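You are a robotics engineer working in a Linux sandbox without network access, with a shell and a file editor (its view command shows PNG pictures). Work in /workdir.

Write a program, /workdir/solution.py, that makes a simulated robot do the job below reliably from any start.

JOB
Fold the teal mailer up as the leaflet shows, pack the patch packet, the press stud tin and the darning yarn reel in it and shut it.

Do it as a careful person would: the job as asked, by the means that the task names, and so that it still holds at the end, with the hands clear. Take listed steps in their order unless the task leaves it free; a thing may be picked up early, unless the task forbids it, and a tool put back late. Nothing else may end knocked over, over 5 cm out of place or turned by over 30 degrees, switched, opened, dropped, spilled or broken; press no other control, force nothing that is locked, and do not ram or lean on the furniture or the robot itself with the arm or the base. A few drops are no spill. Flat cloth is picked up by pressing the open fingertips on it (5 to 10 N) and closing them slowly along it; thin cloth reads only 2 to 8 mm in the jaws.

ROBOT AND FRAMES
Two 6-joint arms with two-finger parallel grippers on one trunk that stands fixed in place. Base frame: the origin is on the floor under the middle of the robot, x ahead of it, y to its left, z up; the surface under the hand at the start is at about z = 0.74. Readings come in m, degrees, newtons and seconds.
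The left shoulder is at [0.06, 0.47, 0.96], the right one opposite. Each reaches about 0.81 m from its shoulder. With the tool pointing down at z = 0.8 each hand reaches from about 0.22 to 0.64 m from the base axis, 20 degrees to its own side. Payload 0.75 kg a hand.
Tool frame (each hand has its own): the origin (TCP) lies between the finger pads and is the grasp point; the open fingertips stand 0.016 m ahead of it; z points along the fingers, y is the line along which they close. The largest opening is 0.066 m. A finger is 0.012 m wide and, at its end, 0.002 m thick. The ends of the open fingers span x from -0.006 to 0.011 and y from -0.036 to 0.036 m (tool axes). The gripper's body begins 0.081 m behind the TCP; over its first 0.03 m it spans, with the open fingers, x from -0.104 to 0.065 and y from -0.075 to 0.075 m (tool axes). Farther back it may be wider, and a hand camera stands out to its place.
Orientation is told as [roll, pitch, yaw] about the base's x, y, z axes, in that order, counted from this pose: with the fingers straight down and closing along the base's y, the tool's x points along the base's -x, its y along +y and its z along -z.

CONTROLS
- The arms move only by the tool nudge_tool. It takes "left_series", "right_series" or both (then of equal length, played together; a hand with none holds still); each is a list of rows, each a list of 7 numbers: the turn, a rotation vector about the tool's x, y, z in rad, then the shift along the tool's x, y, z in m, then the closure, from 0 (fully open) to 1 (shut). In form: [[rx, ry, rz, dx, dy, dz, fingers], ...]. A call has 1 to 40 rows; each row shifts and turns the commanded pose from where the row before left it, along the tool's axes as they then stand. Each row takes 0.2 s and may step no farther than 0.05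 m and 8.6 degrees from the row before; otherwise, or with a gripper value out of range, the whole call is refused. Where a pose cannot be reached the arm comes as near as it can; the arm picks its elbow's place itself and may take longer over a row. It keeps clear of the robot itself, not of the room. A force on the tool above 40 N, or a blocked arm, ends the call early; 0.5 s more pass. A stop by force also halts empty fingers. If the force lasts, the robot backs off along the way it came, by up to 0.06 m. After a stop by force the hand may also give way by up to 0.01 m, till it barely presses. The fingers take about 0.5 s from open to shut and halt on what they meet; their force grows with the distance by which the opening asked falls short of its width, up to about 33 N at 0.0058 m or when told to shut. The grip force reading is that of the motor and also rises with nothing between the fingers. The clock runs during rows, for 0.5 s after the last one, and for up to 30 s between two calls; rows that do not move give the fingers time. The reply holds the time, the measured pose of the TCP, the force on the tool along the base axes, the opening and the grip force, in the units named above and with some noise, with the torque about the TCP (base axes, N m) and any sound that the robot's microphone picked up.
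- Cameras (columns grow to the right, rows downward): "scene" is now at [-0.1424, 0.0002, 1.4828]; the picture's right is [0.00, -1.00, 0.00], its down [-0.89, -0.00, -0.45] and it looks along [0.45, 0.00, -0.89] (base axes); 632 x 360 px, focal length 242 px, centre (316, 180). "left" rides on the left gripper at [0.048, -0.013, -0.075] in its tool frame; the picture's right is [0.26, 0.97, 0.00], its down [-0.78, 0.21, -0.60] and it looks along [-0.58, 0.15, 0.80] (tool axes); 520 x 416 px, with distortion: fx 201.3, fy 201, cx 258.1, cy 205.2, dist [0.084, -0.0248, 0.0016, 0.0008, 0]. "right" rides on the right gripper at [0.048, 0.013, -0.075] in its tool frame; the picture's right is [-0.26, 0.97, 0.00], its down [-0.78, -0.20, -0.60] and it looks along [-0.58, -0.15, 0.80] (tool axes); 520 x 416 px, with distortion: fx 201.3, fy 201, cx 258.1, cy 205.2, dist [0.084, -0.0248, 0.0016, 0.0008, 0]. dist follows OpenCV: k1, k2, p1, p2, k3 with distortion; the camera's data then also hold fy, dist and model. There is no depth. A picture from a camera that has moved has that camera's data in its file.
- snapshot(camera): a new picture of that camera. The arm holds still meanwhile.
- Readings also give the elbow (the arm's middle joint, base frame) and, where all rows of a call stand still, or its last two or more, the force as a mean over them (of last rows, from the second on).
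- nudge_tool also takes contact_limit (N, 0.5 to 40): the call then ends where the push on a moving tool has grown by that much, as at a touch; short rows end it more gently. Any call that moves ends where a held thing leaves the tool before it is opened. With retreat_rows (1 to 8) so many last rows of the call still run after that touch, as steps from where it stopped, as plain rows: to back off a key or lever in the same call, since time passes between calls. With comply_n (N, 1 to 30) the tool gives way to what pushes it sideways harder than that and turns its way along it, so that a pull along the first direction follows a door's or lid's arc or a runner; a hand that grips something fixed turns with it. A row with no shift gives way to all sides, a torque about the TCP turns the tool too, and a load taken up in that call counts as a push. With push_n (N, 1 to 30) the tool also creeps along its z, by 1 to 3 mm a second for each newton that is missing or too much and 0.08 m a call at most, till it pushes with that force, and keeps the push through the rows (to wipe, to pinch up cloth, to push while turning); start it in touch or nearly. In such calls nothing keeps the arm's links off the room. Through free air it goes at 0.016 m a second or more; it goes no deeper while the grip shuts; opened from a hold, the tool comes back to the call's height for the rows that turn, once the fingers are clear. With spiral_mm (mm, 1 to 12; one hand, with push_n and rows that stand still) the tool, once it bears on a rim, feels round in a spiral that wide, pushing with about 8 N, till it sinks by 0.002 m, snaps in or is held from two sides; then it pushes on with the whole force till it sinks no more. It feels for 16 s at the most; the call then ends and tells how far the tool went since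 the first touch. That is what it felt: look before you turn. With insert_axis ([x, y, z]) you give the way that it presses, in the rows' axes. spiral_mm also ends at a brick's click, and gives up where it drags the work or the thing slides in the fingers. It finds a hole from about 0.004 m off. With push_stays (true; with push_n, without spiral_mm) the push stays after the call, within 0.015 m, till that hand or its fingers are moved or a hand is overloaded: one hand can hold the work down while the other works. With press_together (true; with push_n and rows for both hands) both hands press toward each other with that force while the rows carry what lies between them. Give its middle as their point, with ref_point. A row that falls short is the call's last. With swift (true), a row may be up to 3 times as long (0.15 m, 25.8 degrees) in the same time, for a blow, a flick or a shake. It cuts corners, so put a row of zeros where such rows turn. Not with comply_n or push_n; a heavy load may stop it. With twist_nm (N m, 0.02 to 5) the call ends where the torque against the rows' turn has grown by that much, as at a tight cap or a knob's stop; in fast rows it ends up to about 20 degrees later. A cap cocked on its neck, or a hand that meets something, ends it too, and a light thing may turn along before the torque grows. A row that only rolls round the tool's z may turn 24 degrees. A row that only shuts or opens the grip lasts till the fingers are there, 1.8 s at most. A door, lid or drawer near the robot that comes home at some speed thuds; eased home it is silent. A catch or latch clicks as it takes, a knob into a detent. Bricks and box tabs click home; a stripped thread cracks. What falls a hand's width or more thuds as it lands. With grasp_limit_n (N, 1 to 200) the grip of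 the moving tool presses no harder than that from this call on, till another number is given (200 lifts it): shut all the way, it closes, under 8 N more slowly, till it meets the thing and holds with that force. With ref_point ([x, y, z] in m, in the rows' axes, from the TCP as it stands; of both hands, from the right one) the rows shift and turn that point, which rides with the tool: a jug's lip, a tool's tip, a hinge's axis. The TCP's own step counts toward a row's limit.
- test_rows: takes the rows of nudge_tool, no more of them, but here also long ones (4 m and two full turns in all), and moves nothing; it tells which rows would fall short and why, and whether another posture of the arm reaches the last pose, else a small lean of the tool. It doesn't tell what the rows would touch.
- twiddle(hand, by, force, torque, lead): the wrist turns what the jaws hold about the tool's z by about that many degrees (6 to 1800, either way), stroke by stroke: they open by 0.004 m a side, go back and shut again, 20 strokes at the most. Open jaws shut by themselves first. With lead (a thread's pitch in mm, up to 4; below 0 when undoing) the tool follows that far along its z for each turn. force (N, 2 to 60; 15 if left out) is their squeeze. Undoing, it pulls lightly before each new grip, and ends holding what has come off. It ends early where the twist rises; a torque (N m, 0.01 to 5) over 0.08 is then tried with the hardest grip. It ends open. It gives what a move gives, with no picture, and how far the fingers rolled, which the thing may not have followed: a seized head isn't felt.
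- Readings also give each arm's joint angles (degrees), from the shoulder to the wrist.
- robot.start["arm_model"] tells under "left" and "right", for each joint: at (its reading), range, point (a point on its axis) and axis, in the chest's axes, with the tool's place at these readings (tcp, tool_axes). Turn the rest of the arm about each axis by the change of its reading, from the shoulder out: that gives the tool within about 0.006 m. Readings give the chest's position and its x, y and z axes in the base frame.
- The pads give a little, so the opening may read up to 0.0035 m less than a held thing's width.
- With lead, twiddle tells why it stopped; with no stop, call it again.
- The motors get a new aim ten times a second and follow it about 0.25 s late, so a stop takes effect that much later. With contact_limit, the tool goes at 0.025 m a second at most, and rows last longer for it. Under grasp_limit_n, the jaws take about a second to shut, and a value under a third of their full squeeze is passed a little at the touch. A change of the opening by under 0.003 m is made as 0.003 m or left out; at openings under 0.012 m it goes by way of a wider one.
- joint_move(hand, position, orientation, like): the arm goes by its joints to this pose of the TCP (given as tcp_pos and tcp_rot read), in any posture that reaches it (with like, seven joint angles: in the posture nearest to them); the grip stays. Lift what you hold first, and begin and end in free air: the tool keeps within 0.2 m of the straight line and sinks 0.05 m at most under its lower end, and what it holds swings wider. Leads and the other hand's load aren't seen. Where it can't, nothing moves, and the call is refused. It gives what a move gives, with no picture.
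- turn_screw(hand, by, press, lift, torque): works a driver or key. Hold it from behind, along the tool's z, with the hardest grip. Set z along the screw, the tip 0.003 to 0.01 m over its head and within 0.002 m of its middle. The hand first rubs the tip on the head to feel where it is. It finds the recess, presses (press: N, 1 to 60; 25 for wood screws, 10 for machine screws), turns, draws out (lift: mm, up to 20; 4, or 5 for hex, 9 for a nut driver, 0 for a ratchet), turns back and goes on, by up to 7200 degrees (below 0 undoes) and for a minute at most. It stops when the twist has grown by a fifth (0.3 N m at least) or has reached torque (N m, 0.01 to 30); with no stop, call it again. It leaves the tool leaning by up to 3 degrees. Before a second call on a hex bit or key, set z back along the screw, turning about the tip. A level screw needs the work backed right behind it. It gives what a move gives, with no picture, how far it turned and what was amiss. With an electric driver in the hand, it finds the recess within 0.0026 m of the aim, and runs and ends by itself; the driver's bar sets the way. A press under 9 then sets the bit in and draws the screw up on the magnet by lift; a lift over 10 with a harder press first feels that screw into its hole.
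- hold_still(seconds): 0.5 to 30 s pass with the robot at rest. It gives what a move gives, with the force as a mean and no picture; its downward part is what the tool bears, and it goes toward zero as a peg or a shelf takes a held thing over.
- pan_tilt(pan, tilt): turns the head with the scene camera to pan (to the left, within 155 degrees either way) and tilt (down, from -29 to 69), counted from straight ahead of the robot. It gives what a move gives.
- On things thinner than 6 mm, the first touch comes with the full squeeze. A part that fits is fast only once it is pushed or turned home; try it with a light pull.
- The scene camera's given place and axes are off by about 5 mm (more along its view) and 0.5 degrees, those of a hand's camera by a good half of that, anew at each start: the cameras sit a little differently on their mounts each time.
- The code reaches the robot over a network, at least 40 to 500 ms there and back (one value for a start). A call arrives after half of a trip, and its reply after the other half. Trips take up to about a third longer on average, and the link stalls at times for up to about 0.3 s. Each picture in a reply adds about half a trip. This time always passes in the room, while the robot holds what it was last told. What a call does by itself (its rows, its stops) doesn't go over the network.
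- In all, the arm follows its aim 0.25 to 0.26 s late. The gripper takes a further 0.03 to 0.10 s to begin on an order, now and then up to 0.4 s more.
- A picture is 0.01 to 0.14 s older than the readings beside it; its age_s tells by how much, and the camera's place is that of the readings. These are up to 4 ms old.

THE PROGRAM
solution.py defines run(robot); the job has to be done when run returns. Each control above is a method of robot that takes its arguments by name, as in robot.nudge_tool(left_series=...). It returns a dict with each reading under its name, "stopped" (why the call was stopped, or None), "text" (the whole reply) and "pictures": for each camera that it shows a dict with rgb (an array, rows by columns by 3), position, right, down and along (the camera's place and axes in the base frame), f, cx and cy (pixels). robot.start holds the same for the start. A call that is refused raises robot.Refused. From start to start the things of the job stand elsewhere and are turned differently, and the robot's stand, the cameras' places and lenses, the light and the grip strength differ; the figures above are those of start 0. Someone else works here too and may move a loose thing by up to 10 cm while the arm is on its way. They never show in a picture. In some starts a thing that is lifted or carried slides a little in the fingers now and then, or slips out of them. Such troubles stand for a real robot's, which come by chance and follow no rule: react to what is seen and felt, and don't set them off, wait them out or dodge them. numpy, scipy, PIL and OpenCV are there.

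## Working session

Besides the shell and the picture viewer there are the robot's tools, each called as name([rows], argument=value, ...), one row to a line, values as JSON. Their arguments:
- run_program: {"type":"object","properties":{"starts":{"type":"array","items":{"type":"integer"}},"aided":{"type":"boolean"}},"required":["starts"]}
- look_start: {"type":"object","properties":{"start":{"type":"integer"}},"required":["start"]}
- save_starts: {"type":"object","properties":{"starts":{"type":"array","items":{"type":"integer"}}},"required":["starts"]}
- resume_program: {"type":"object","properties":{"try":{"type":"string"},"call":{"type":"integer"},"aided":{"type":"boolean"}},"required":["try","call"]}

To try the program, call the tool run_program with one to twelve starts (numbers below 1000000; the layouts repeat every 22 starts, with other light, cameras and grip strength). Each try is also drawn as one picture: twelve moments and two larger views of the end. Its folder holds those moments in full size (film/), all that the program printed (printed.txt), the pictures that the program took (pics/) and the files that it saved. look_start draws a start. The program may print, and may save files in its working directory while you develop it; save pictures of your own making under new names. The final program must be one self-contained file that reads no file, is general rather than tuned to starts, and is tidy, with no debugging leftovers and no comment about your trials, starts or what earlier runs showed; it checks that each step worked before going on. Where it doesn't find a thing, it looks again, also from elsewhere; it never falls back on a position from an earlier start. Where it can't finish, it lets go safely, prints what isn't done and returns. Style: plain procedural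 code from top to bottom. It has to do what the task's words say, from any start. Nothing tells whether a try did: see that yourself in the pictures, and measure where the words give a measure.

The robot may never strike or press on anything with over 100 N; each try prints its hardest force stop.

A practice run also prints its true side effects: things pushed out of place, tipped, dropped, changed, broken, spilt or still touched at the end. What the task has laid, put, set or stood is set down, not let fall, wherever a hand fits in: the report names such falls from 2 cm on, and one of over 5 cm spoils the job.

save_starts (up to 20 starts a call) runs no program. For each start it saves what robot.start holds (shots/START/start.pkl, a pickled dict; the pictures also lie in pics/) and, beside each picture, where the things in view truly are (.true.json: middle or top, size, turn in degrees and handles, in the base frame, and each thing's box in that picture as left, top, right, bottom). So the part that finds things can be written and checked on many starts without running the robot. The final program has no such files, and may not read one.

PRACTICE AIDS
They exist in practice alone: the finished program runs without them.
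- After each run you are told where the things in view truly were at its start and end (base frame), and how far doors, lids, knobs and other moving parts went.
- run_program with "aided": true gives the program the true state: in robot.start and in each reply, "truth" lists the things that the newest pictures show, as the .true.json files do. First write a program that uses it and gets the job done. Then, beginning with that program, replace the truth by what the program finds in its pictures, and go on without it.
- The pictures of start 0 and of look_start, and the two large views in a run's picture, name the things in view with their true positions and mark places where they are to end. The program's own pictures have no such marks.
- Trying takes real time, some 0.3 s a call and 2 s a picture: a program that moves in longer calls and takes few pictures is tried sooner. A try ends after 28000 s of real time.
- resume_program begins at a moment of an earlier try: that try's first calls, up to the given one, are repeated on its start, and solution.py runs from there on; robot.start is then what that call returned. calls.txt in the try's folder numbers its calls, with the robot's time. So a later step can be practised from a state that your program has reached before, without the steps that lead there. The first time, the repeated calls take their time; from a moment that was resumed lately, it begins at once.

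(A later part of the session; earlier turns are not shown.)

run_program(starts=[6], aided=true)

```text
start 6: the program ran to its end; ended at 20 s after 20 calls; force stops 0; side effects: none; picture: runs/003_start6/film.png
truly, at the start (base frame, m): teal mailer middle [0.371, -0.022, 0.741], turned -92.0 degrees; patch packet middle [0.523, 0.274, 0.749], turned 18.0 degrees; teal mailer inside top [0.375, -0.022, 0.743], turned -92.0 degrees; press stud tin middle [0.378, -0.311, 0.75], turned -125.0 degrees; darning yarn reel middle [0.505, -0.221, 0.755], turned -123.0 degrees; teal mailer right front ear middle [0.286, -0.133, 0.741], turned to -0.0 degrees (shut 90.0, open 0.0); teal mailer right outer wall middle [0.367, -0.144, 0.741], turned to -0.0 degrees (shut 90.0, open 0.0); teal mailer right wall top middle [0.367, -0.176, 0.741], turned to 0.0 degrees (shut 90.0, open 0.0); teal mailer right inner wall middle [0.366, -0.208, 0.741], turned to 0.0 degrees (shut 90.0, open 0.0); teal mailer left outer wall middle [0.375, 0.101, 0.741], turned to -0.0 degrees (shut 90.0, open 0.0); teal mailer left front ear middle [0.293, 0.094, 0.741], turned to -0.0 degrees (shut 90.0, open 0.0); teal mailer left wall top middle [0.376, 0.133, 0.741], turned to 0.0 degrees (shut 90.0, open 0.0); teal mailer right back ear middle [0.449, -0.138, 0.741], turned to 0.0 degrees (shut 90.0, open 0.0); teal mailer front wall middle [0.288, -0.019, 0.741], turned to 0.0 degrees (shut 90.0, open 0.0); teal mailer left inner wall middle [0.377, 0.165, 0.741], turned to 0.0 degrees (shut 90.0, open 0.0); teal mailer left back ear middle [0.456, 0.09, 0.741], turned to 0.0 degrees (shut 90.0, open 0.0)
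truly, at the end (base frame, m): teal mailer middle [0.371, -0.022, 0.741], turned -92.0 degrees; patch packet middle [0.523, 0.274, 0.749], turned 18.0 degrees; teal mailer inside top [0.375, -0.022, 0.743], turned -92.0 degrees; press stud tin middle [0.378, -0.311, 0.75], turned -125.0 degrees; darning yarn reel middle [0.505, -0.221, 0.755], turned -123.0 degrees; teal mailer right lid wing middle [0.533, -0.13, 0.741], turned to 0.0 degrees (shut 90.0, open 0.0); teal mailer right back ear middle [0.449, -0.138, 0.741], turned to 0.0 degrees (shut 90.0, open 0.0); teal mailer lid middle [0.535, -0.026, 0.741], turned to -0.0 degrees (shut 90.0, open 0.0); teal mailer right wall top middle [0.367, -0.176, 0.741], turned to 0.0 degrees (shut 90.0, open 0.0); teal mailer right outer wall middle [0.367, -0.144, 0.741], turned to -0.0 degrees (shut 90.0, open 0.0); teal mailer right inner wall middle [0.366, -0.208, 0.741], turned to 0.0 degrees (shut 90.0, open 0.0); teal mailer back wall middle [0.454, -0.024, 0.741], turned to -0.0 degrees (shut 90.0, open 0.0); teal mailer left inner wall middle [0.377, 0.165, 0.741], turned to 0.0 degrees (shut 90.0, open 0.0); teal mailer tuck flap middle [0.613, -0.029, 0.741], turned to -0.0 degrees (shut 90.0, open 0.0); teal mailer left wall top middle [0.376, 0.133, 0.741], turned to 0.0 degrees (shut 90.0, open 0.0); teal mailer left outer wall middle [0.375, 0.101, 0.741], turned to -0.0 degrees (shut 90.0, open 0.0)
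truly, parts that move: teal mailer right front ear turns from 90 (shut) to 0 (open) degrees: -0 at the start, -0 to -0 on the way, -0 at the end; teal mailer right outer wall turns from 90 (shut) to 0 (open) degrees: -0 at the start, -0 to -0 on the way, -0 at the end; teal mailer right wall top turns from 90 (shut) to 0 (open) degrees: 0 at the start, 0 to 0 on the way, 0 at the end; teal mailer right inner wall turns from 90 (shut) to 0 (open) degrees: 0 at the start, 0 to 0 on the way, 0 at the end; teal mailer left outer wall turns from 90 (shut) to 0 (open) degrees: -0 at the start, -0 to -0 on the way, -0 at the end; teal mailer left front ear turns from 90 (shut) to 0 (open) degrees: -0 at the start, -0 to -0 on the way, -0 at the end; teal mailer left wall top turns from 90 (shut) to 0 (open) degrees: 0 at the start, 0 to 0 on the way, 0 at the end; teal mailer right back ear turns from 90 (shut) to 0 (open) degrees: 0 at the start, 0 to 0 on the way, 0 at the end
] err [-0.6  1.1  3.6] rerr [-0.2  0.3  0.1] F [-16.6, 21.8, -4.7] gap 0.066 j [51.1, 43.9, 0.0, 43.5, -27.7, 71.3, 55.3] None
 r t 6.3 p [ 0.3997 -0.3005  0.9924] err [-0.3 -0.5 -7.6] rerr [-0.1  0.9 -0.1] F [11.6, 5.3, 1.9] gap 0.066 j [26.4, 5.7, 0.0, 96.0, 0.3, 79.3, 26.4] None
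 l t 8.0 p [0.5974 0.0792 0.9324] err [-2.6 -0.8  2.4] rerr [-0.   0.4  0.2] F [-23.0, 19.2, -2.8] gap 0.066 j [42.7, 53.8, 0.0, 34.8, -24.9, 66.8, 47.8] None
 r t 8.0 p [ 0.3996 -0.3006  0.9924] err [-0.4 -0.6 -7.6] rerr [-0.1  0.9 -0.1] F [10.9, 6.0, 0.5] gap 0.066 j [26.3, 5.6, 0.0, 96.0, 0.3, 79.3, 26.4] None
 l t 9.3 p [0.6011 0.0615 0.9378] err [ 1.1 91.5  7.8] rerr [-0.7 -0.3  0.3] F [-10.3, 9.7, 0.1] gap 0.066 j [43.7, 63.1, 0.0, 15.7, -24.0, 75.2, 44.9] None
 r t 9.3 p [ 0.3993 -0.3006  0.9924] err [-0.7 -0.6 -7.6] rerr [-0.1  0.9 -0.1] F [9.7, 5.4, 0.5] gap 0.066 j [26.3, 5.6, 0.0, 96.0, 0.3, 79.3, 26.3] None
 l t 11.5 p [0.4011 0.0922 0.9358] err [  1.1  92.2 -14.2] rerr [0.8 0.3 0.1] F [16.0, -17.3, 0.7] gap 0.066 j [48.0, 33.4, 0.0, 64.7, -0.3, 82.8, 48.1] None
 r t 11.5 p [ 0.3992 -0.3007  0.9925] err [-0.8 -0.7 -7.5] rerr [-0.1  0.9 -0.1] F [7.9, 4.0, 0.1] gap 0.066 j [26.3, 5.6, 0.0, 96.1, 0.3, 79.3, 26.3] None
 l t 13.2 p [0.3583 0.0924 0.9024] err [-1.7 92.4  2.4] rerr [-0.1 -0.6 -0.1] F [-18.1, 15.8, -2.0] gap 0.066 j [43.6, 44.4, 0.0, 56.3, 20.3, 100.7, 43.5] None
 r t 13.2 p [ 0.3992 -0.3008  0.9927] err [-0.8 -0.8 -7.3] rerr [-0.1  0.9 -0.1] F [7.6, 4.4, -0.2] gap 0.066 j [26.3, 5.5, 0.0, 96.1, 0.3, 79.2, 26.3] None
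 l t 15.0 p [0.3566 0.1912 0.8105] err [-3.4 91.2 -9.5] rerr [ 0.6  1.5 -0.1] F [12.3, -10.9, -5.5] gap 0.066 j [38.5, 32.4, 0.0, 94.4, 10.6, 67.0, 33.2] None
 r t 15.0 p [ 0.3991 -0.3009  0.9928] err [-0.9 -0.9 -7.2] rerr [-0.1  0.8 -0.1] F [6.8, 4.5, 0.2] gap 0.066 j [26.3, 5.5, 0.0, 96.1, 0.3, 79.2, 26.3] None
 l t 16.5 p [0.3567 0.1925 0.8107] err [-3.3 92.5 -9.3] rerr [ 0.6  1.  -0.1] F [10.4, -8.4, -5.3] gap 0.0 j [38.5, 32.0, 0.0, 94.9, 10.3, 66.4, 33.2] None
 r t 16.5 p [ 0.3992 -0.3009  0.9932] err [-0.8 -0.9 -6.8] rerr [ 0.   0.8 -0.1] F [7.2, 3.2, -0.1] gap 0.066 j [26.3, 5.4, 0.0, 96.1, 0.4, 79.2, 26.3] None
 l t 19.0 p [0.3549 0.2929 0.9415] err [  4.9  -7.1 -58.5] rerr [-0.3  8.7  0.1] F [12.9, -8.6, 0.7] gap 0.0658 j [28.4, 6.2, 0.0, 105.9, 4.6, 75.5, 27.1] None
 r t 19.0 p [ 0.513  -0.1676  0.9162] err [-37.  -47.6  36.2] rerr [ 0.7 -5.4 -0.1] F [-13.5, -8.0, -1.7] gap 0.066 j [30.8, 61.4, 0.0, 17.4, 8.7, 113.2, 33.4] None
taken
```

```bash
cd /workdir; ls runs/003_start6 runs/003_start6/pics runs/003_start6/film; tail -n +2 runs/003_start6/printed.txt | head -48 | cut -c1-260; cat runs/003_start6/calls.txt | cut -c1-200
```

```text
runs/003_start6:
calls.txt
film
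film.png
log.pkl
pics
printed.txt
solution.py

runs/003_start6/film:
00_0s.png
01_0s.png
02_3s.png
03_3s.png
04_8s.png
05_8s.png
06_15s.png
07_15s.png
08_19s.png
09_19s.png
10_20s.png
11_20s.png

runs/003_start6/pics:
000_left.json
000_left.png
000_right.json
000_right.png
000_scene.json
000_scene.png
003_scene.json
003_scene.png
005_left.json
005_left.png
007_left.json
007_left.png
008_scene.json
008_scene.png
010_left.json
010_left.png
013_left.json
013_left.png
016_left.json
016_left.png
018_left.json
018_left.png
020_right.json
020_right.png
021_scene.json
021_scene.png
 l t 2.0 p [0.3496 0.2963 0.9956] err [-0.4 -3.7 -4.4] rerr [ 0.1  0.7 -0. ] F [12.1, -8.1, 3.2] gap 0.066 j [30.8, -2.3, 0.0, 105.1, 0.3, 77.8, 30.7] None
 r t 2.0 p [ 0.3994 -0.2993  0.9932] err [-0.6  0.7 -6.8] rerr [-0.3  1.2 -0.1] F [12.8, 8.1, 2.1] gap 0.066 j [26.6, 5.9, 0.0, 95.5, 0.3, 79.9, 26.6] None
dict_keys(['stopped', 'text', 't', 'left_tcp_pos', 'left_tcp_rot', 'left_ft_force', 'left_moment', 'left_finger_gap', 'left_grip_force', 'left_joint angles', 'left_elbow', 'right_tcp_pos', 'right_tcp_rot', 'right_ft_force', 'right_moment', 'right_finger_gap', 
t: 2.0
left_tcp_pos: [0.3496, 0.2963, 0.9956]
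left_tcp_rot: [0.1, 0.7, 0.0]
left_ft_force: [12.1, -8.1, 3.2]
left_moment: [0.2, 0.18, 0.0]
left_finger_gap: 0.066
left_grip_force: 0.0
left_joint angles: [30.8, -2.3, 0.0, 105.1, 0.3, 77.8, 30.7]
left_elbow: [0.101, 0.446, 1.262]
right_tcp_pos: [0.3994, -0.2993, 0.9932]
right_tcp_rot: [-0.3, 1.2, -0.1]
right_ft_force: [12.8, 8.1, 2.1]
right_moment: [-0.14, 0.34, -0.02]
right_finger_gap: 0.066
right_grip_force: 0.0
right_joint angles: [26.6, 5.9, 0.0, 95.5, 0.3, 79.9, 26.6]
right_elbow: [0.1411, -0.4298, 1.2519]
left joints allow a turn about the tool's z of: [200.0, -140.0]
right joints allow a turn about the tool's z of: [150.0, -200.0]
chest position: [0.0002, 0.0002, 0.96]
chest axes: [[1.0, 0.0, 0.0], [0.0, 1.0, 0.0], [0.0, 0.0, 1.0]]
head pan, tilt: [-14.6, 51.6]
t: 3.3
left_tcp_pos: [0.3496, 0.2975, 0.9952]
left_tcp_rot: [0.1, 0.7, 0.1]
left_ft_force: [10.3, -7.0, 2.7]
left_moment: [0.26, 0.18, -0.03]
left_finger_gap: 0.066
left_grip_force: 0.0
left_joint angles: [30.6, -2.4, 0.0, 105.4, 0.3, 77.7, 30.6]
left_elbow: [0.0999, 0.446, 1.262]
right_tcp_pos: [0.4, -0.3001, 0.9923]
right_tcp_rot: [-0.2, 1.0, -0.1]
right_ft_force: [13.5, 7.6, 1.5]
right_moment: [-0.25, 0.27, -0.03]
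right_finger_gap: 0.066
right_grip_force: 0.0
right_joint angles: [26.4, 5.8, 0.0, 95.8, 0.3, 79.3, 26.4]
right_elbow: [0.14, -0.43, 1.252]
chest position: [0.0002, 0.0002, 0.96]
chest axes: [[1.0, 0.0, 0.0], [0.0, 1.0, 0.0], [0.0, 0.0, 1.0]]
head pan, tilt: [0.0, 45.0]
dict_keys([])
 l t 6.3 p [0.5194 0.0411 0.9836] err [-0.6  1.1  3.6] rerr [-0.2  0.3  0.1] F [-16.6, 21.8, -4.7] gap 0.066 j [51.1, 43.9, 0.0, 43.5, -27.7, 71.3, 55.3] None
 r t 6.3 p [ 0.3997 -0.3005  0.9924] err [-0.3 -0.5 -7.6] rerr [-0.1  0.9 -0.1] F [11.6, 5.3, 1.9] gap 0.066 j [26.4, 5.7, 0.0, 96.0, 0.3, 79.3, 26.4] None
1 2.0 s nudge_tool
2 3.3 s pan_tilt
3 3.4 s snapshot
4 6.3 s nudge_tool
5 6.5 s snapshot
6 8.0 s nudge_tool
7 8.1 s snapshot
8 8.3 s snapshot
9 9.3 s nudge_tool
10 9.4 s snapshot
11 11.5 s nudge_tool
12 13.2 s nudge_tool
13 13.3 s snapshot
14 15.0 s nudge_tool
15 15.2 s snapshot
16 16.5 s nudge_tool
17 16.6 s snapshot
18 19.0 s nudge_tool
19 19.2 s snapshot
20 19.4 s snapshot
```

View /workdir/runs/003_start6/film.png

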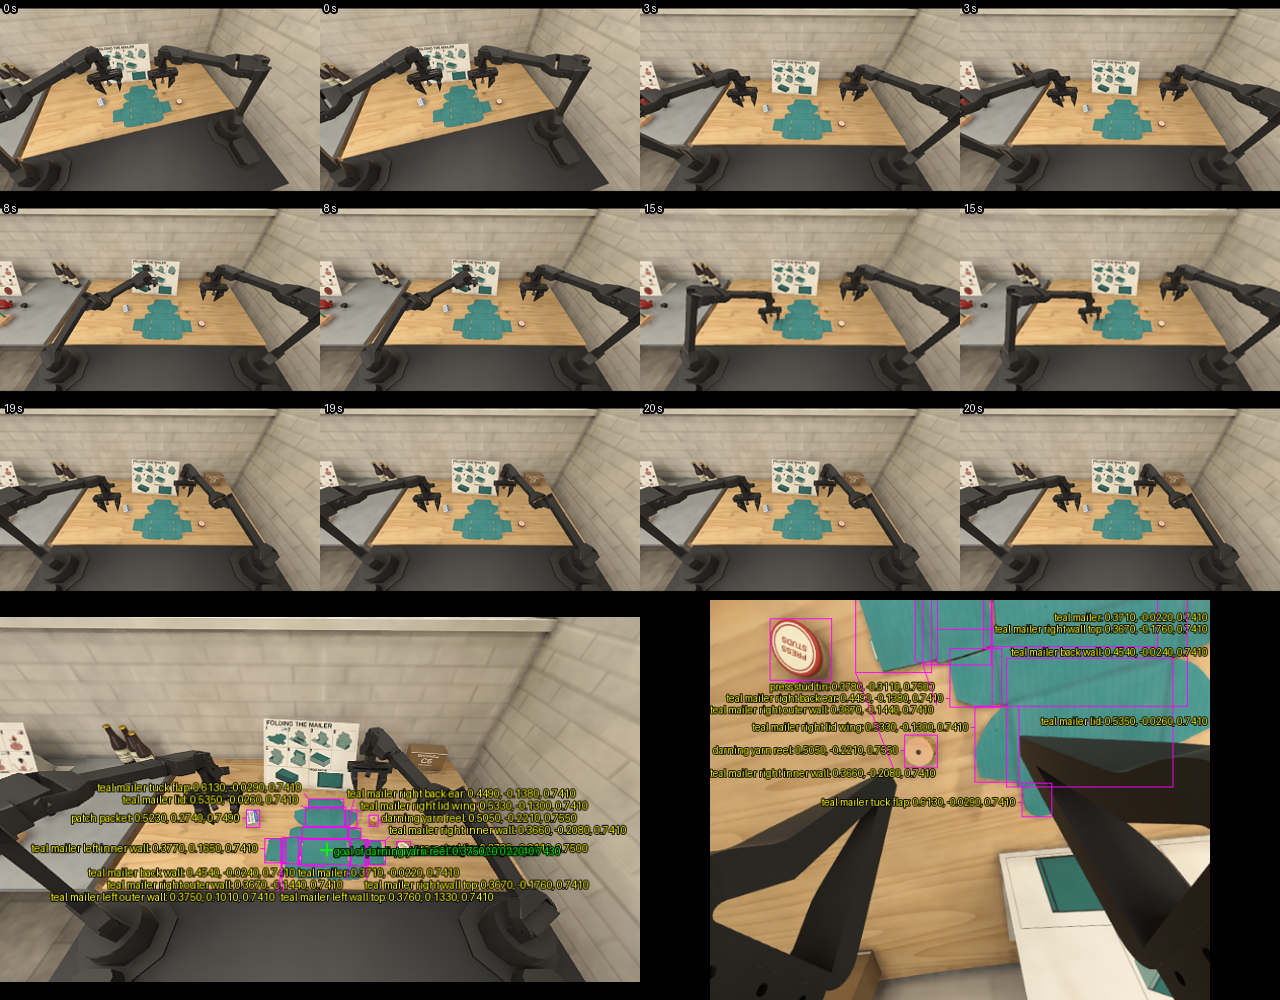

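```bash
cd /workdir; python3 -c "
from PIL import Image
im=Image.open('runs/003_start6/pics/007_left.png').rotate(180).resize((1560,1248),Image.LANCZOS); im.save('v/a.png')
m=Image.new('RGB',(1040*2,832*2))
for k,n in enumerate(['013_left','016_left','018_left','020_right']):
    m.paste(Image.open(f'runs/003_start6/pics/{n}.png').rotate(180).resize((1040,832),Image.LANCZOS),((k%2)*1040,(k//2)*832))
m.resize((1560,1248),Image.LANCZOS).save('v/h.png')
"; python3 -c "
import ast
t=ast.literal_eval(open('/workdir/runs/003_start6/printed.txt').readline())
print(type(t), [x['name'] for x in t] if isinstance(t,list) else t.keys()); print(t[0] if isinstance(t,list) else '')"
```

```text
<class 'list'> ['teal mailer', 'patch packet', 'teal mailer inside', 'press stud tin', 'darning yarn reel', 'teal mailer right front ear', 'teal mailer right outer wall', 'teal mailer right wall top', 'teal mailer right inner wall', 'teal mailer left outer wall', 'teal mailer left front ear', 'teal mailer left wall top', 'teal mailer right back ear', 'teal mailer front wall', 'teal mailer left inner wall', 'teal mailer left back ear']
{'name': 'teal mailer', 'centre': [0.371, -0.022, 0.741], 'size': [0.186, 0.108, 0.003], 'yaw': -92.0, 'tilt': 0, 'foot_top_z': [0.74, 0.743]}
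```

View /workdir/v/a.png

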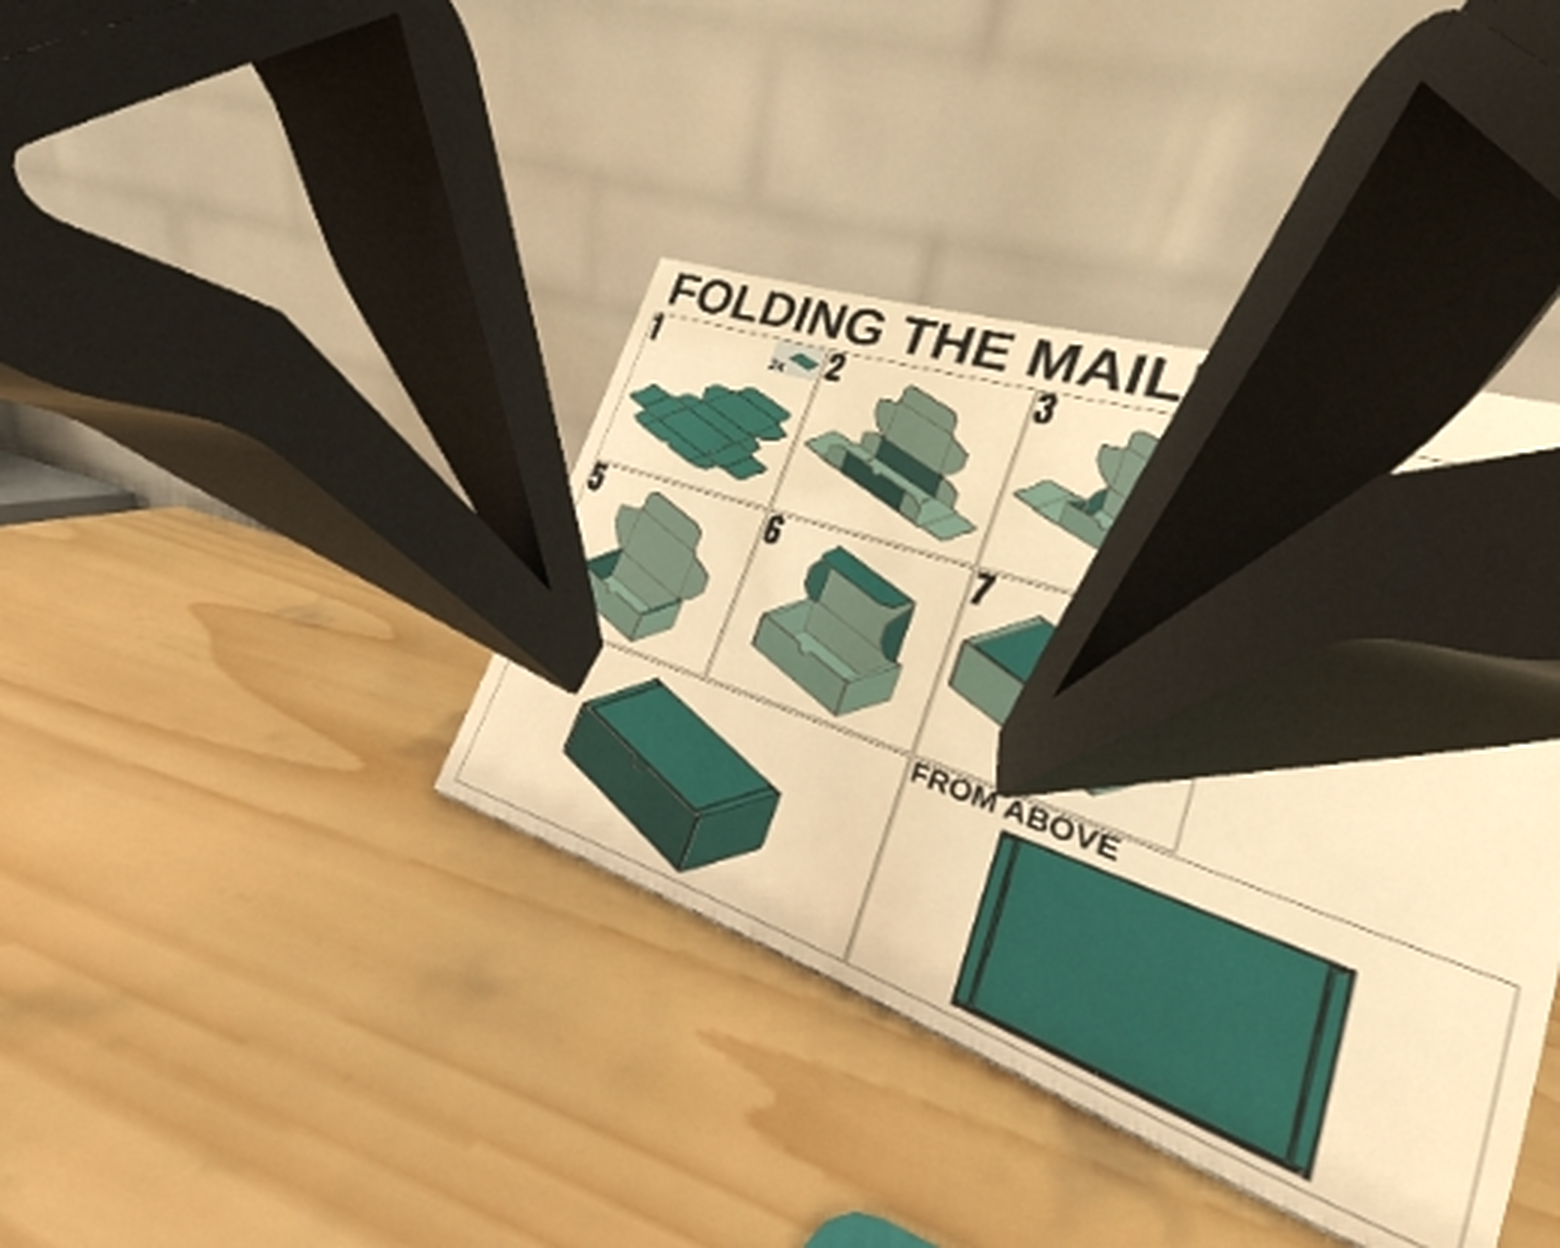

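View /workdir/v/h.png

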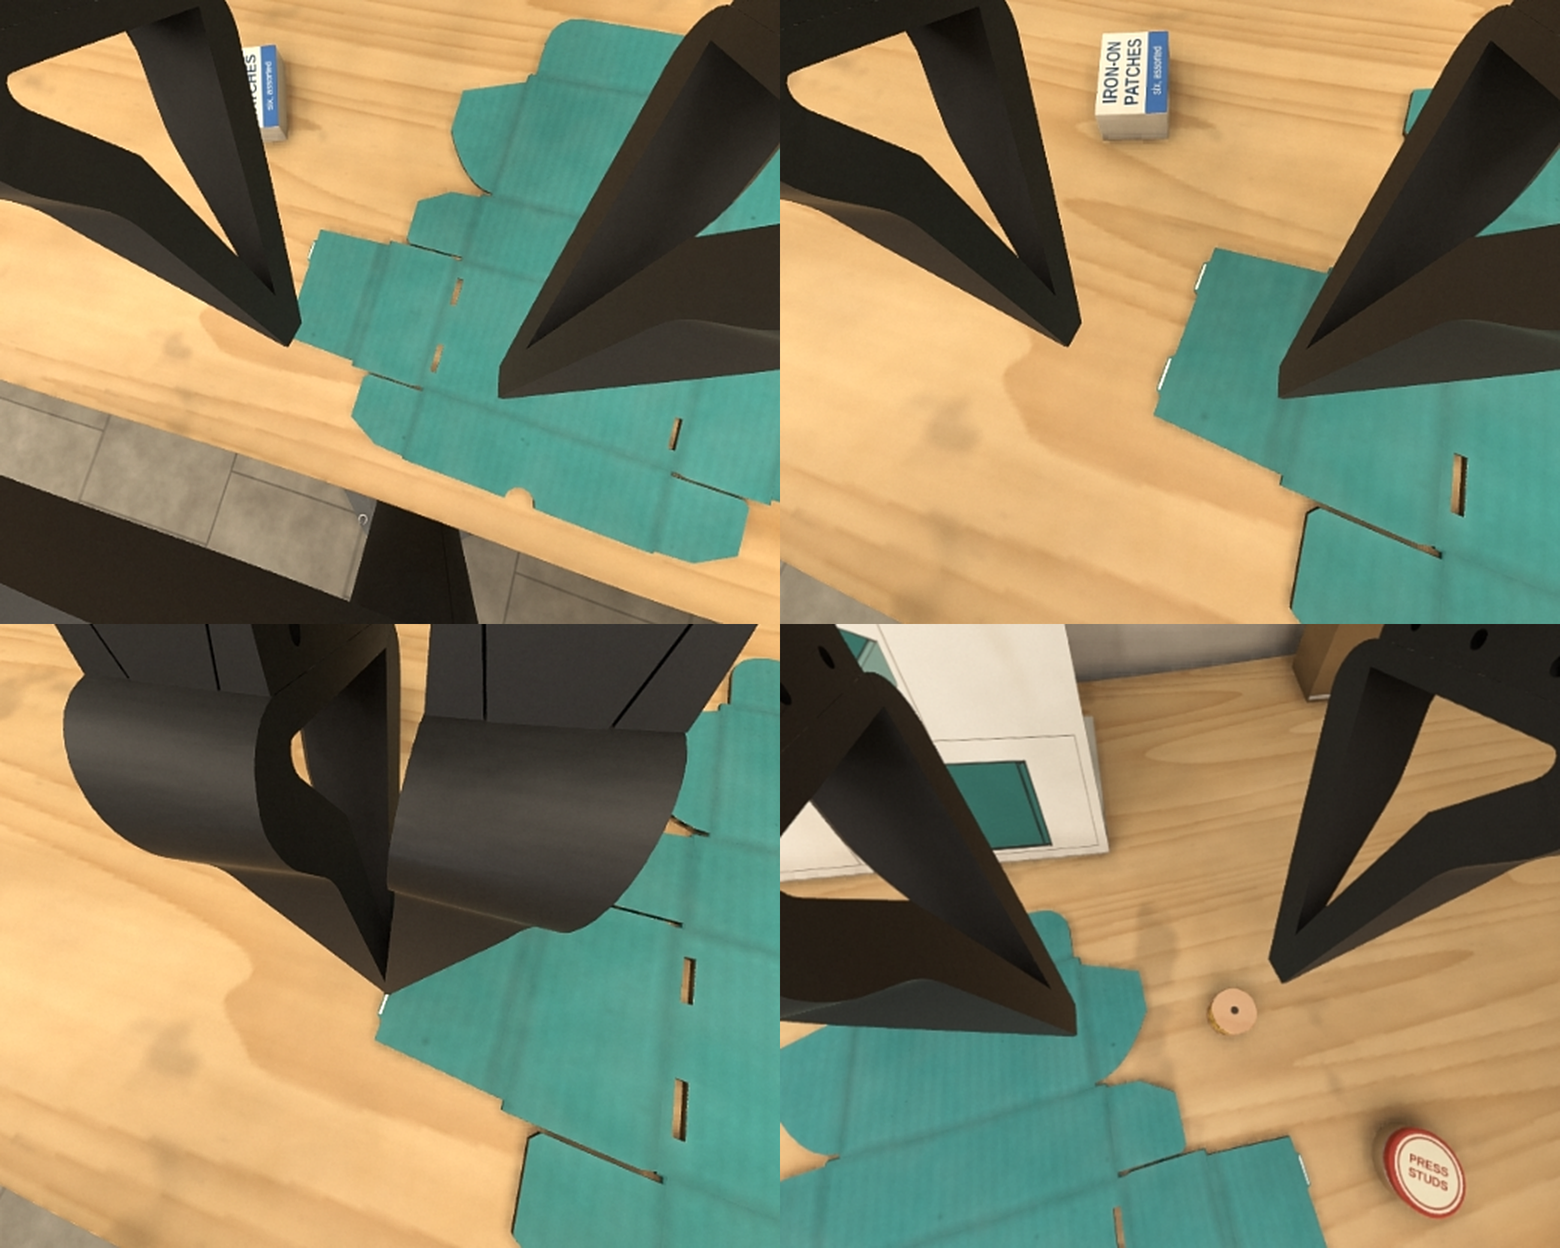

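```bash
cd /workdir; python3 -c "
from PIL import Image
m=Image.new('RGB',(1600,600))
for k,(n,b) in enumerate([('shots/0/pics/000_left.png',(180,0,440,190)),('shots/3/pics/000_left.png',(240,0,480,180))]):
    m.paste(Image.open(n).rotate(180).crop(b).resize((800,600),Image.LANCZOS),(k*800,0))
m.save('v/a.png')
"
```

```text
(no output)
```

View /workdir/v/a.png

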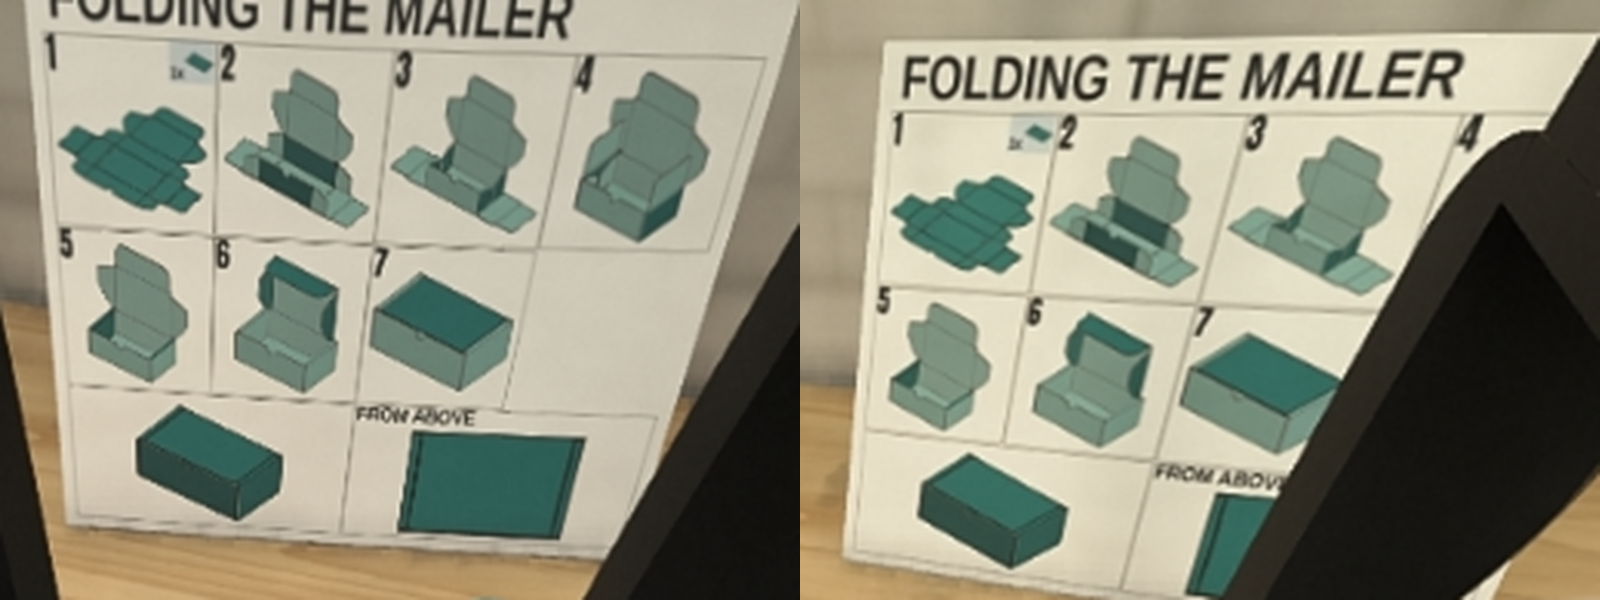

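```bash
cd /workdir; pip list 2>/dev/null | head -40; which gcc g++; python3 - <<'E'
import pickle,numpy as np
np.set_printoptions(precision=4,suppress=True,linewidth=200)
from scipy.spatial.transform import Rotation as Rot
for s in (0,1,5,6):
  d=pickle.load(open(f'shots/{s}/start.pkl','rb'))
  print(d['chest position'], {k:(v['f'],v['cx'],v['cy'],v.get('dist')) for k,v in d['pictures'].items()})
  for h in ('left','right'):
    m=d['arm_model'][h]
    P=np.array(m['point']);A=np.array(m['axis']);q=np.radians(m['at'])
    pts=np.vstack([P,m['tcp']]);ax=np.vstack([A,m['tool_axes']])
    for j in range(6,-1,-1):
        if j==2: continue
        R=Rot.from_rotvec(-A[j]*q[j]).as_matrix()
        pts[j+1:]=(pts[j+1:]-P[j])@R.T+P[j]; ax[j+1:]=ax[j+1:]@R.T
    if s==0: print(h);print(pts);print(ax)
    else: print(pts[-1])
E
```

```text
[-0.0001, -0.0001, 0.9601] {'scene': (242.3, 316.0, 180.0, None), 'right': (201.3, 258.1, 205.2, array([ 0.084 , -0.0248,  0.0016,  0.0008,  0.    ])), 'left': (201.3, 258.1, 205.2, array([ 0.084 , -0.0248,  0.0016,  0.0008,  0.    ]))}
left
[[ 0.06    0.47   -0.048 ]
 [ 0.06    0.47   -0.    ]
 [ 0.06    0.47   -0.    ]
 [ 0.1195  0.47    0.3   ]
 [ 0.1196  0.47    0.5   ]
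 [ 0.1195  0.47    0.6   ]
 [ 0.1195  0.47    0.7048]
 [ 0.1195  0.47    0.7998]]
[[ 0.      0.     -1.    ]
 [ 0.0001  1.      0.    ]
 [ 0.      0.      0.    ]
 [ 0.0001  1.      0.    ]
 [-0.      0.     -1.    ]
 [ 0.0002  1.     -0.    ]
 [ 0.0001 -0.     -1.    ]
 [ 1.     -0.0009  0.0009]
 [ 0.0009  1.     -0.    ]
 [-0.0009  0.      1.    ]]
right
[[ 0.06   -0.47   -0.0481]
 [ 0.06   -0.47   -0.    ]
 [ 0.06   -0.47   -0.    ]
 [ 0.1195 -0.47    0.3   ]
 [ 0.1195 -0.47    0.5   ]
 [ 0.1195 -0.47    0.6   ]
 [ 0.1195 -0.47    0.7047]
 [ 0.1194 -0.47    0.7997]]
[[ 0.      0.      1.    ]
 [-0.0001  1.      0.    ]
 [ 0.      0.      0.    ]
 [-0.0001  1.      0.    ]
 [-0.0001 -0.      1.    ]
 [-0.0001  1.     -0.    ]
 [-0.0001  0.0001  1.    ]
 [ 1.      0.001   0.0009]
 [-0.001   1.     -0.0001]
 [-0.0009  0.0001  1.    ]]
[-0.0001, -0.0, 0.9601] {'scene': (256.4, 316.0, 180.0, None), 'right': (201.3, 258.1, 205.2, array([ 0.084 , -0.0248,  0.0016,  0.0008,  0.    ])), 'left': (201.3, 258.1, 205.2, array([ 0.084 , -0.0248,  0.0016,  0.0008,  0.    ]))}
[0.1195 0.47   0.7998]
[ 0.1194 -0.47    0.7999]
[-0.0001, -0.0001, 0.9599] {'scene': (230.5, 316.0, 180.0, None), 'right': (201.3, 258.1, 205.2, array([ 0.084 , -0.0248,  0.0016,  0.0008,  0.    ])), 'left': (201.3, 258.1, 205.2, array([ 0.084 , -0.0248,  0.0016,  0.0008,  0.    ]))}
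[0.1193 0.47   0.7998]
[ 0.1195 -0.47    0.7997]
[0.0002, 0.0002, 0.96] {'scene': (235.3, 316.0, 180.0, None), 'right': (201.3, 258.1, 205.2, array([ 0.084 , -0.0248,  0.0016,  0.0008,  0.    ])), 'left': (201.3, 258.1, 205.2, array([ 0.084 , -0.0248,  0.0016,  0.0008,  0.    ]))}
[0.1194 0.47   0.7997]
[ 0.1194 -0.47    0.7997]which: no gcc in (/usr/local/sbin:/usr/local/bin:/usr/sbin:/usr/bin:/sbin:/bin)
which: no g++ in (/usr/local/sbin:/usr/local/bin:/usr/sbin:/usr/bin:/sbin:/bin)
```

```bash
cd /workdir; cat > dev/lib0.py <<'E'
import numpy as np, cv2, pickle, time
from scipy.spatial.transform import Rotation as Rot
np.set_printoptions(precision=4, suppress=True, linewidth=200)
R0 = np.diag([-1.0, 1.0, -1.0])
HANDS = ("left", "right")
SIDE = {"left": -1, "right": 1}
S = {}
def rv2m(v): return Rot.from_rotvec(v).as_matrix()
def m2rv(R): return Rot.from_matrix(R).as_rotvec()
def rx(a): return rv2m([np.radians(a), 0, 0])
def ry(a): return rv2m([0, np.radians(a), 0])
def rz(a): return rv2m([0, 0, np.radians(a)])
def unit(v): v = np.array(v, float); return v / np.linalg.norm(v)
def rpy(r, p, y): return rz(y) @ ry(p) @ rx(r) @ R0
def aim(az, tilt, roll=0):
    return rz(az) @ ry(-tilt) @ R0 @ rz(roll)
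def fk(h, q):
    s = SIDE[h]
    R = rz(s * q[0]) @ ry(q[1]); p = np.array([0.06, -0.47 * s, 0.96]) + R @ [0.0595, 0, 0.3]
    R = R @ ry(q[2]); p = p + 0.3 * R[:, 2]
    R = R @ rz(s * q[3]) @ ry(q[4]) @ rz(s * q[5])
    return p + 0.2 * R[:, 2], R
def ik(h, p, R):
    s = SIDE[h]
    w = np.array(p) - 0.2 * R[:, 2] - [0.06, -0.47 * s, 0.96]
    az = np.degrees(np.arctan2(w[1], w[0])); d = np.linalg.norm(w); a = np.hypot(0.0595, 0.3); off = np.degrees(np.arctan2(0.0595, 0.3))
    c = (d * d - a * a - 0.09) / (0.6 * a)
    if abs(c) > 1: return None
    e = np.arccos(c)
    q1 = np.degrees(np.arctan2(np.hypot(w[0], w[1]), w[2]) - np.arctan2(0.3 * np.sin(e), a + 0.3 * np.cos(e))) - off
    q2 = np.degrees(e) + off
    a3, a4, a5 = Rot.from_matrix((rz(az) @ ry(q1 + q2)).T @ R).as_euler("ZYZ", degrees=True)
    return np.array([s * az, q1, q2, s * a3, a4, s * a5])
def read(h, r=None):
    r = r or S["last"]
    return np.array(r[h + "_tcp_pos"], float), rpy(*r[h + "_tcp_rot"])
def init(robot):
    S["robot"] = robot; S["last"] = robot.start
    S["cmd"] = {h: read(h) for h in HANDS}
    S["grip"] = {h: float(np.clip(1 - robot.start[h + "_finger_gap"] / 0.066, 0, 1)) for h in HANDS}
    S["log"] = []
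def rows_for(h, way, step=0.03, turn=7.0):
    p, R = S["cmd"][h]; g = S["grip"][h]; out = []
    for w in way:
        p1 = p if w[0] is None else np.array(w[0], float); R1 = R if w[1] is None else w[1]
        g1 = w[2] if len(w) > 2 and w[2] is not None else g
        rv = m2rv(R.T @ R1)
        k = max(1, int(np.ceil(max(np.linalg.norm(p1 - p) / step, np.degrees(np.linalg.norm(rv)) / turn))))
        d = (p1 - p) / k
        for i in range(k):
            out.append([*(rv / k), *(R.T @ d), g1])
            R = R @ rv2m(rv / k)
        p, R, g = p1, R1, g1
        if ik(h, p, R) is None: print("UNREACHABLE", h, p)
    return out, (p, R), g
def show(tag="", hands=HANDS):
    r = S["last"]
    for h in hands:
        p, R = read(h); pc, Rc = S["cmd"][h]
        print(tag, h[0], "t", r["t"], "p", p, "err", ((p - pc) * 1000).round(1), "rerr", np.degrees(m2rv(R @ Rc.T)).round(1), "F", r[h + "_ft_force"], "gap", r[h + "_finger_gap"], r["stopped"] or "")
def move(left=None, right=None, step=0.03, turn=7.0, **kw):
    ser = {}
    for h, w in (("left", left), ("right", right)):
        if w is not None:
            ser[h], S["cmd"][h], S["grip"][h] = rows_for(h, w, step=step, turn=turn)
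    n = max(len(v) for v in ser.values())
    for h in ser:
        ser[h] += [[0, 0, 0, 0, 0, 0, S["grip"][h]]] * (n - len(ser[h]))
    for i in range(0, n, 40):
        S["last"] = S["robot"].nudge_tool(**{h + "_series": [[float(x) for x in r] for r in v[i:i + 40]] for h, v in ser.items()}, **kw)
        tx = S["last"]["text"].split("\n")
        for l in tx:
            if not l.startswith(("t:", "left_", "right_", "chest", "head pan", "left joints", "right joints")): print("   >>", l)
    return S["last"]
def snap(c):
    r = S["robot"].snapshot(camera=c)
    e = {k: v for k, v in S["last"].items() if k != "pictures"}
    e["cam"] = c; e["pic"] = r["pictures"][c]; e["truth"] = r.get("truth"); e["cmd"] = dict(S["cmd"])
    S["log"].append(e)
    if r.get("truth"):
        for t in r["truth"]: S.setdefault("T", {})[t["name"].replace("teal mailer ", "")] = t
    return r["pictures"][c]
def angles(c="scene"):
    snap(c)
    T = {t["name"].replace("teal mailer ", ""): t for t in S["log"][-1]["truth"]}
    m = T.get("teal mailer", {})
    print("   ANG", len(S["log"]) - 1, m.get("centre"), m.get("yaw"), m.get("tilt"), {k: t["now"] for k, t in T.items() if abs(t.get("now", 0)) > 0.5})
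def box_truth():
    m = S["T"]["teal mailer"]
    S["B"] = (np.array([m["centre"][0], m["centre"][1], 0.74]), rz(m["yaw"]))
def W(x, y, z): return S["B"][0] + S["B"][1] @ [x, y, z]
def A(az, tilt, roll=0): return S["B"][1] @ aim(az, tilt, roll)
def done(): pickle.dump(S["log"], open("log.pkl", "wb"))
E
cat > dev/e2.py <<'E'
def run(robot):
    init(robot)
    park={"left":([0.35,0.33,1.0],aim(-30,0)),"right":([0.35,-0.33,1.0],aim(30,0))}
    move(left=[park["left"]],right=[park["right"]])
    robot.pan_tilt(pan=0,tilt=52)
    angles(); box_truth()
    print(robot.test_rows(left_series=[[0,0,0,0,0,0.05,0],[0,0,0,-0.6,0,0.0,0]])["text"])
    for h in HANDS:
        s=SIDE[h]
        for (x,y,z,az,t,ro) in [(0.16,0,0.16,30,0,0),(0.12,0.0,0.08,30,0,0),(0.12,0.0,0.08,-30,0,0),(0.12,0.0,0.08,90,0,0),(0.10,0.10,0.10,45,10,0),(0.05,0.08,0.10,45,25,0),(0.0,0.18,0.10,45,40,0),(0.05,0.02,0.08,0,30,90),(0.05,0.02,0.08,0,30,-90),(0.15,0.02,0.06,0,45,-90),(0.15,0.0,0.10,0,0,-90),(0.12,-0.05,0.12,0,0,0),(0.04,-0.03,0.07,20,15,0),(0.16,0,0.16,30,0,0)]:
            R=A(90+s*(90-az),t,s*ro)
            move(**{h:[(W(s*x,y,z),R),(None,None),(None,None)]})
            show("",[h]); print(S["last"][h+"_joint angles"], ik(h,*S["cmd"][h]).round(1))
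            snap(h)
        move(**{h:[park[h]]})
    done()
E
cat dev/lib0.py dev/e2.py > solution.py; python3 - <<'E'
exec(open('/workdir/dev/lib0.py').read())
print(fk('left',[56.5,39.8,42.5,0,98.6,56.4]), fk('right',[30.8, 61.4, 17.4, 8.7, 113.2, 33.4]))
print(ik('left',[0.5194,0.0411,0.9836],rpy(0,-35,0)))
S['B']=(np.array([0.371,-0.022,0.74]),rz(-92))
for h in HANDS:
  s=SIDE[h]
  for (x,y,z,az,t,ro) in [(0.16,0,0.16,30,0,0),(0.12,0.0,0.08,30,0,0),(0.12,0.0,0.08,-30,0,0),(0.12,0.0,0.08,90,0,0),(0.10,0.10,0.10,45,10,0),(0.05,0.08,0.10,45,25,0),(0.0,0.18,0.10,45,40,0),(0.05,0.02,0.08,0,30,90),(0.05,0.02,0.08,0,30,-90),(0.15,0.02,0.06,0,45,-90),(0.15,0.0,0.10,0,0,-90),(0.12,-0.05,0.12,0,0,0),(0.04,-0.03,0.07,20,15,0),(0.16,0,0.16,30,0,0)]:
    print(h,ik(h,W(s*x,y,z),A(90+s*(90-az),t,s*ro)))
E
```

```text
(array([0.3536, 0.0265, 0.9926]), array([[-1.    ,  0.0018, -0.0087],
       [ 0.0017,  0.9999,  0.0131],
       [ 0.0087,  0.0131, -0.9999]])) (array([ 0.5132, -0.1675,  0.9161]), array([[-0.9678,  0.0017, -0.2515],
       [-0.0014,  0.9999,  0.0119],
       [ 0.2515,  0.0119, -0.9678]]))
[ 51.213   43.7635  43.9583 -28.2296  70.9461  55.4882]
left [ 46.37    24.5909  86.5156  -0.      68.8935 -15.63  ]
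left [ 49.7316  36.3525  82.845    0.      60.8024 -12.2684]
left [ 49.7316  36.3525  82.845    0.      60.8024 -72.2684]
left [49.7316 36.3525 82.845   0.     60.8024 47.7316]
left [43.4498 44.7377 63.5748  0.6997 61.7081 -3.8281]
left [48.8207 40.044  75.6613 -1.2145 39.3121  2.5899]
left [45.0743 56.3858 49.7392  2.2189 33.9109 -3.3172]
left [45.5541 37.8483 86.0183 34.5069 39.7654 19.8171]
left [  45.5541   37.8483   86.0183   34.5069   39.7654 -160.1829]
left [ 30.5619  32.9971 109.4336  75.2788  39.951  146.5089]
left [  47.2492   30.7587   88.6628   -0.       60.5785 -134.7508]
left [ 54.3908  27.1879  90.5586   0.      62.2536 -37.6092]
left [ 56.4497  37.0988  85.1781   5.7964  43.3952 -19.2635]
left [ 46.37    24.5909  86.5156  -0.      68.8935 -15.63  ]
right [ 43.3286  17.7854  97.3626   0.      64.8519 -14.6714]
right [ 46.918   30.0793  94.3874   0.      55.5332 -11.082 ]
right [ 46.918   30.0793  94.3874   0.      55.5332 -71.082 ]
right [46.918  30.0793 94.3874  0.     55.5332 48.918 ]
right [40.0271 36.8136 78.3501  0.6311 54.8511 -3.2912]
right [45.8791 33.313  88.1905 -2.2016 33.5437  4.445 ]
right [41.7357 47.0953 68.0433  1.9317 24.8807 -2.7211]
right [42.3943 31.8875 97.4311 38.5502 34.9796 15.3649]
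right [  42.3943   31.8875   97.4311   38.5502   34.9796 -164.6351]
right [ 25.9401  28.6494 118.9591  80.9916  39.2338 138.4391]
right [  44.2719   24.5217   99.591     0.       55.8873 -133.7281]
right [ 52.0907  21.0661 100.841    0.      58.0929 -35.9093]
right [ 54.2194  31.3122  96.084    5.7272  38.1561 -17.8373]
right [ 43.3286  17.7854  97.3626   0.      64.8519 -14.6714]
```

```bash
cd /workdir; sed -i 's/(0.05,0.02,0.08,0,30,-90),(0.15,0.02,0.06,0,45,-90),(0.15,0.0,0.10,0,0,-90)/(0.15,0.02,0.06,0,45,90),(0.15,0.0,0.10,0,0,90)/' dev/e2.py; cat dev/lib0.py dev/e2.py > solution.py
```

```text
(no output)
```

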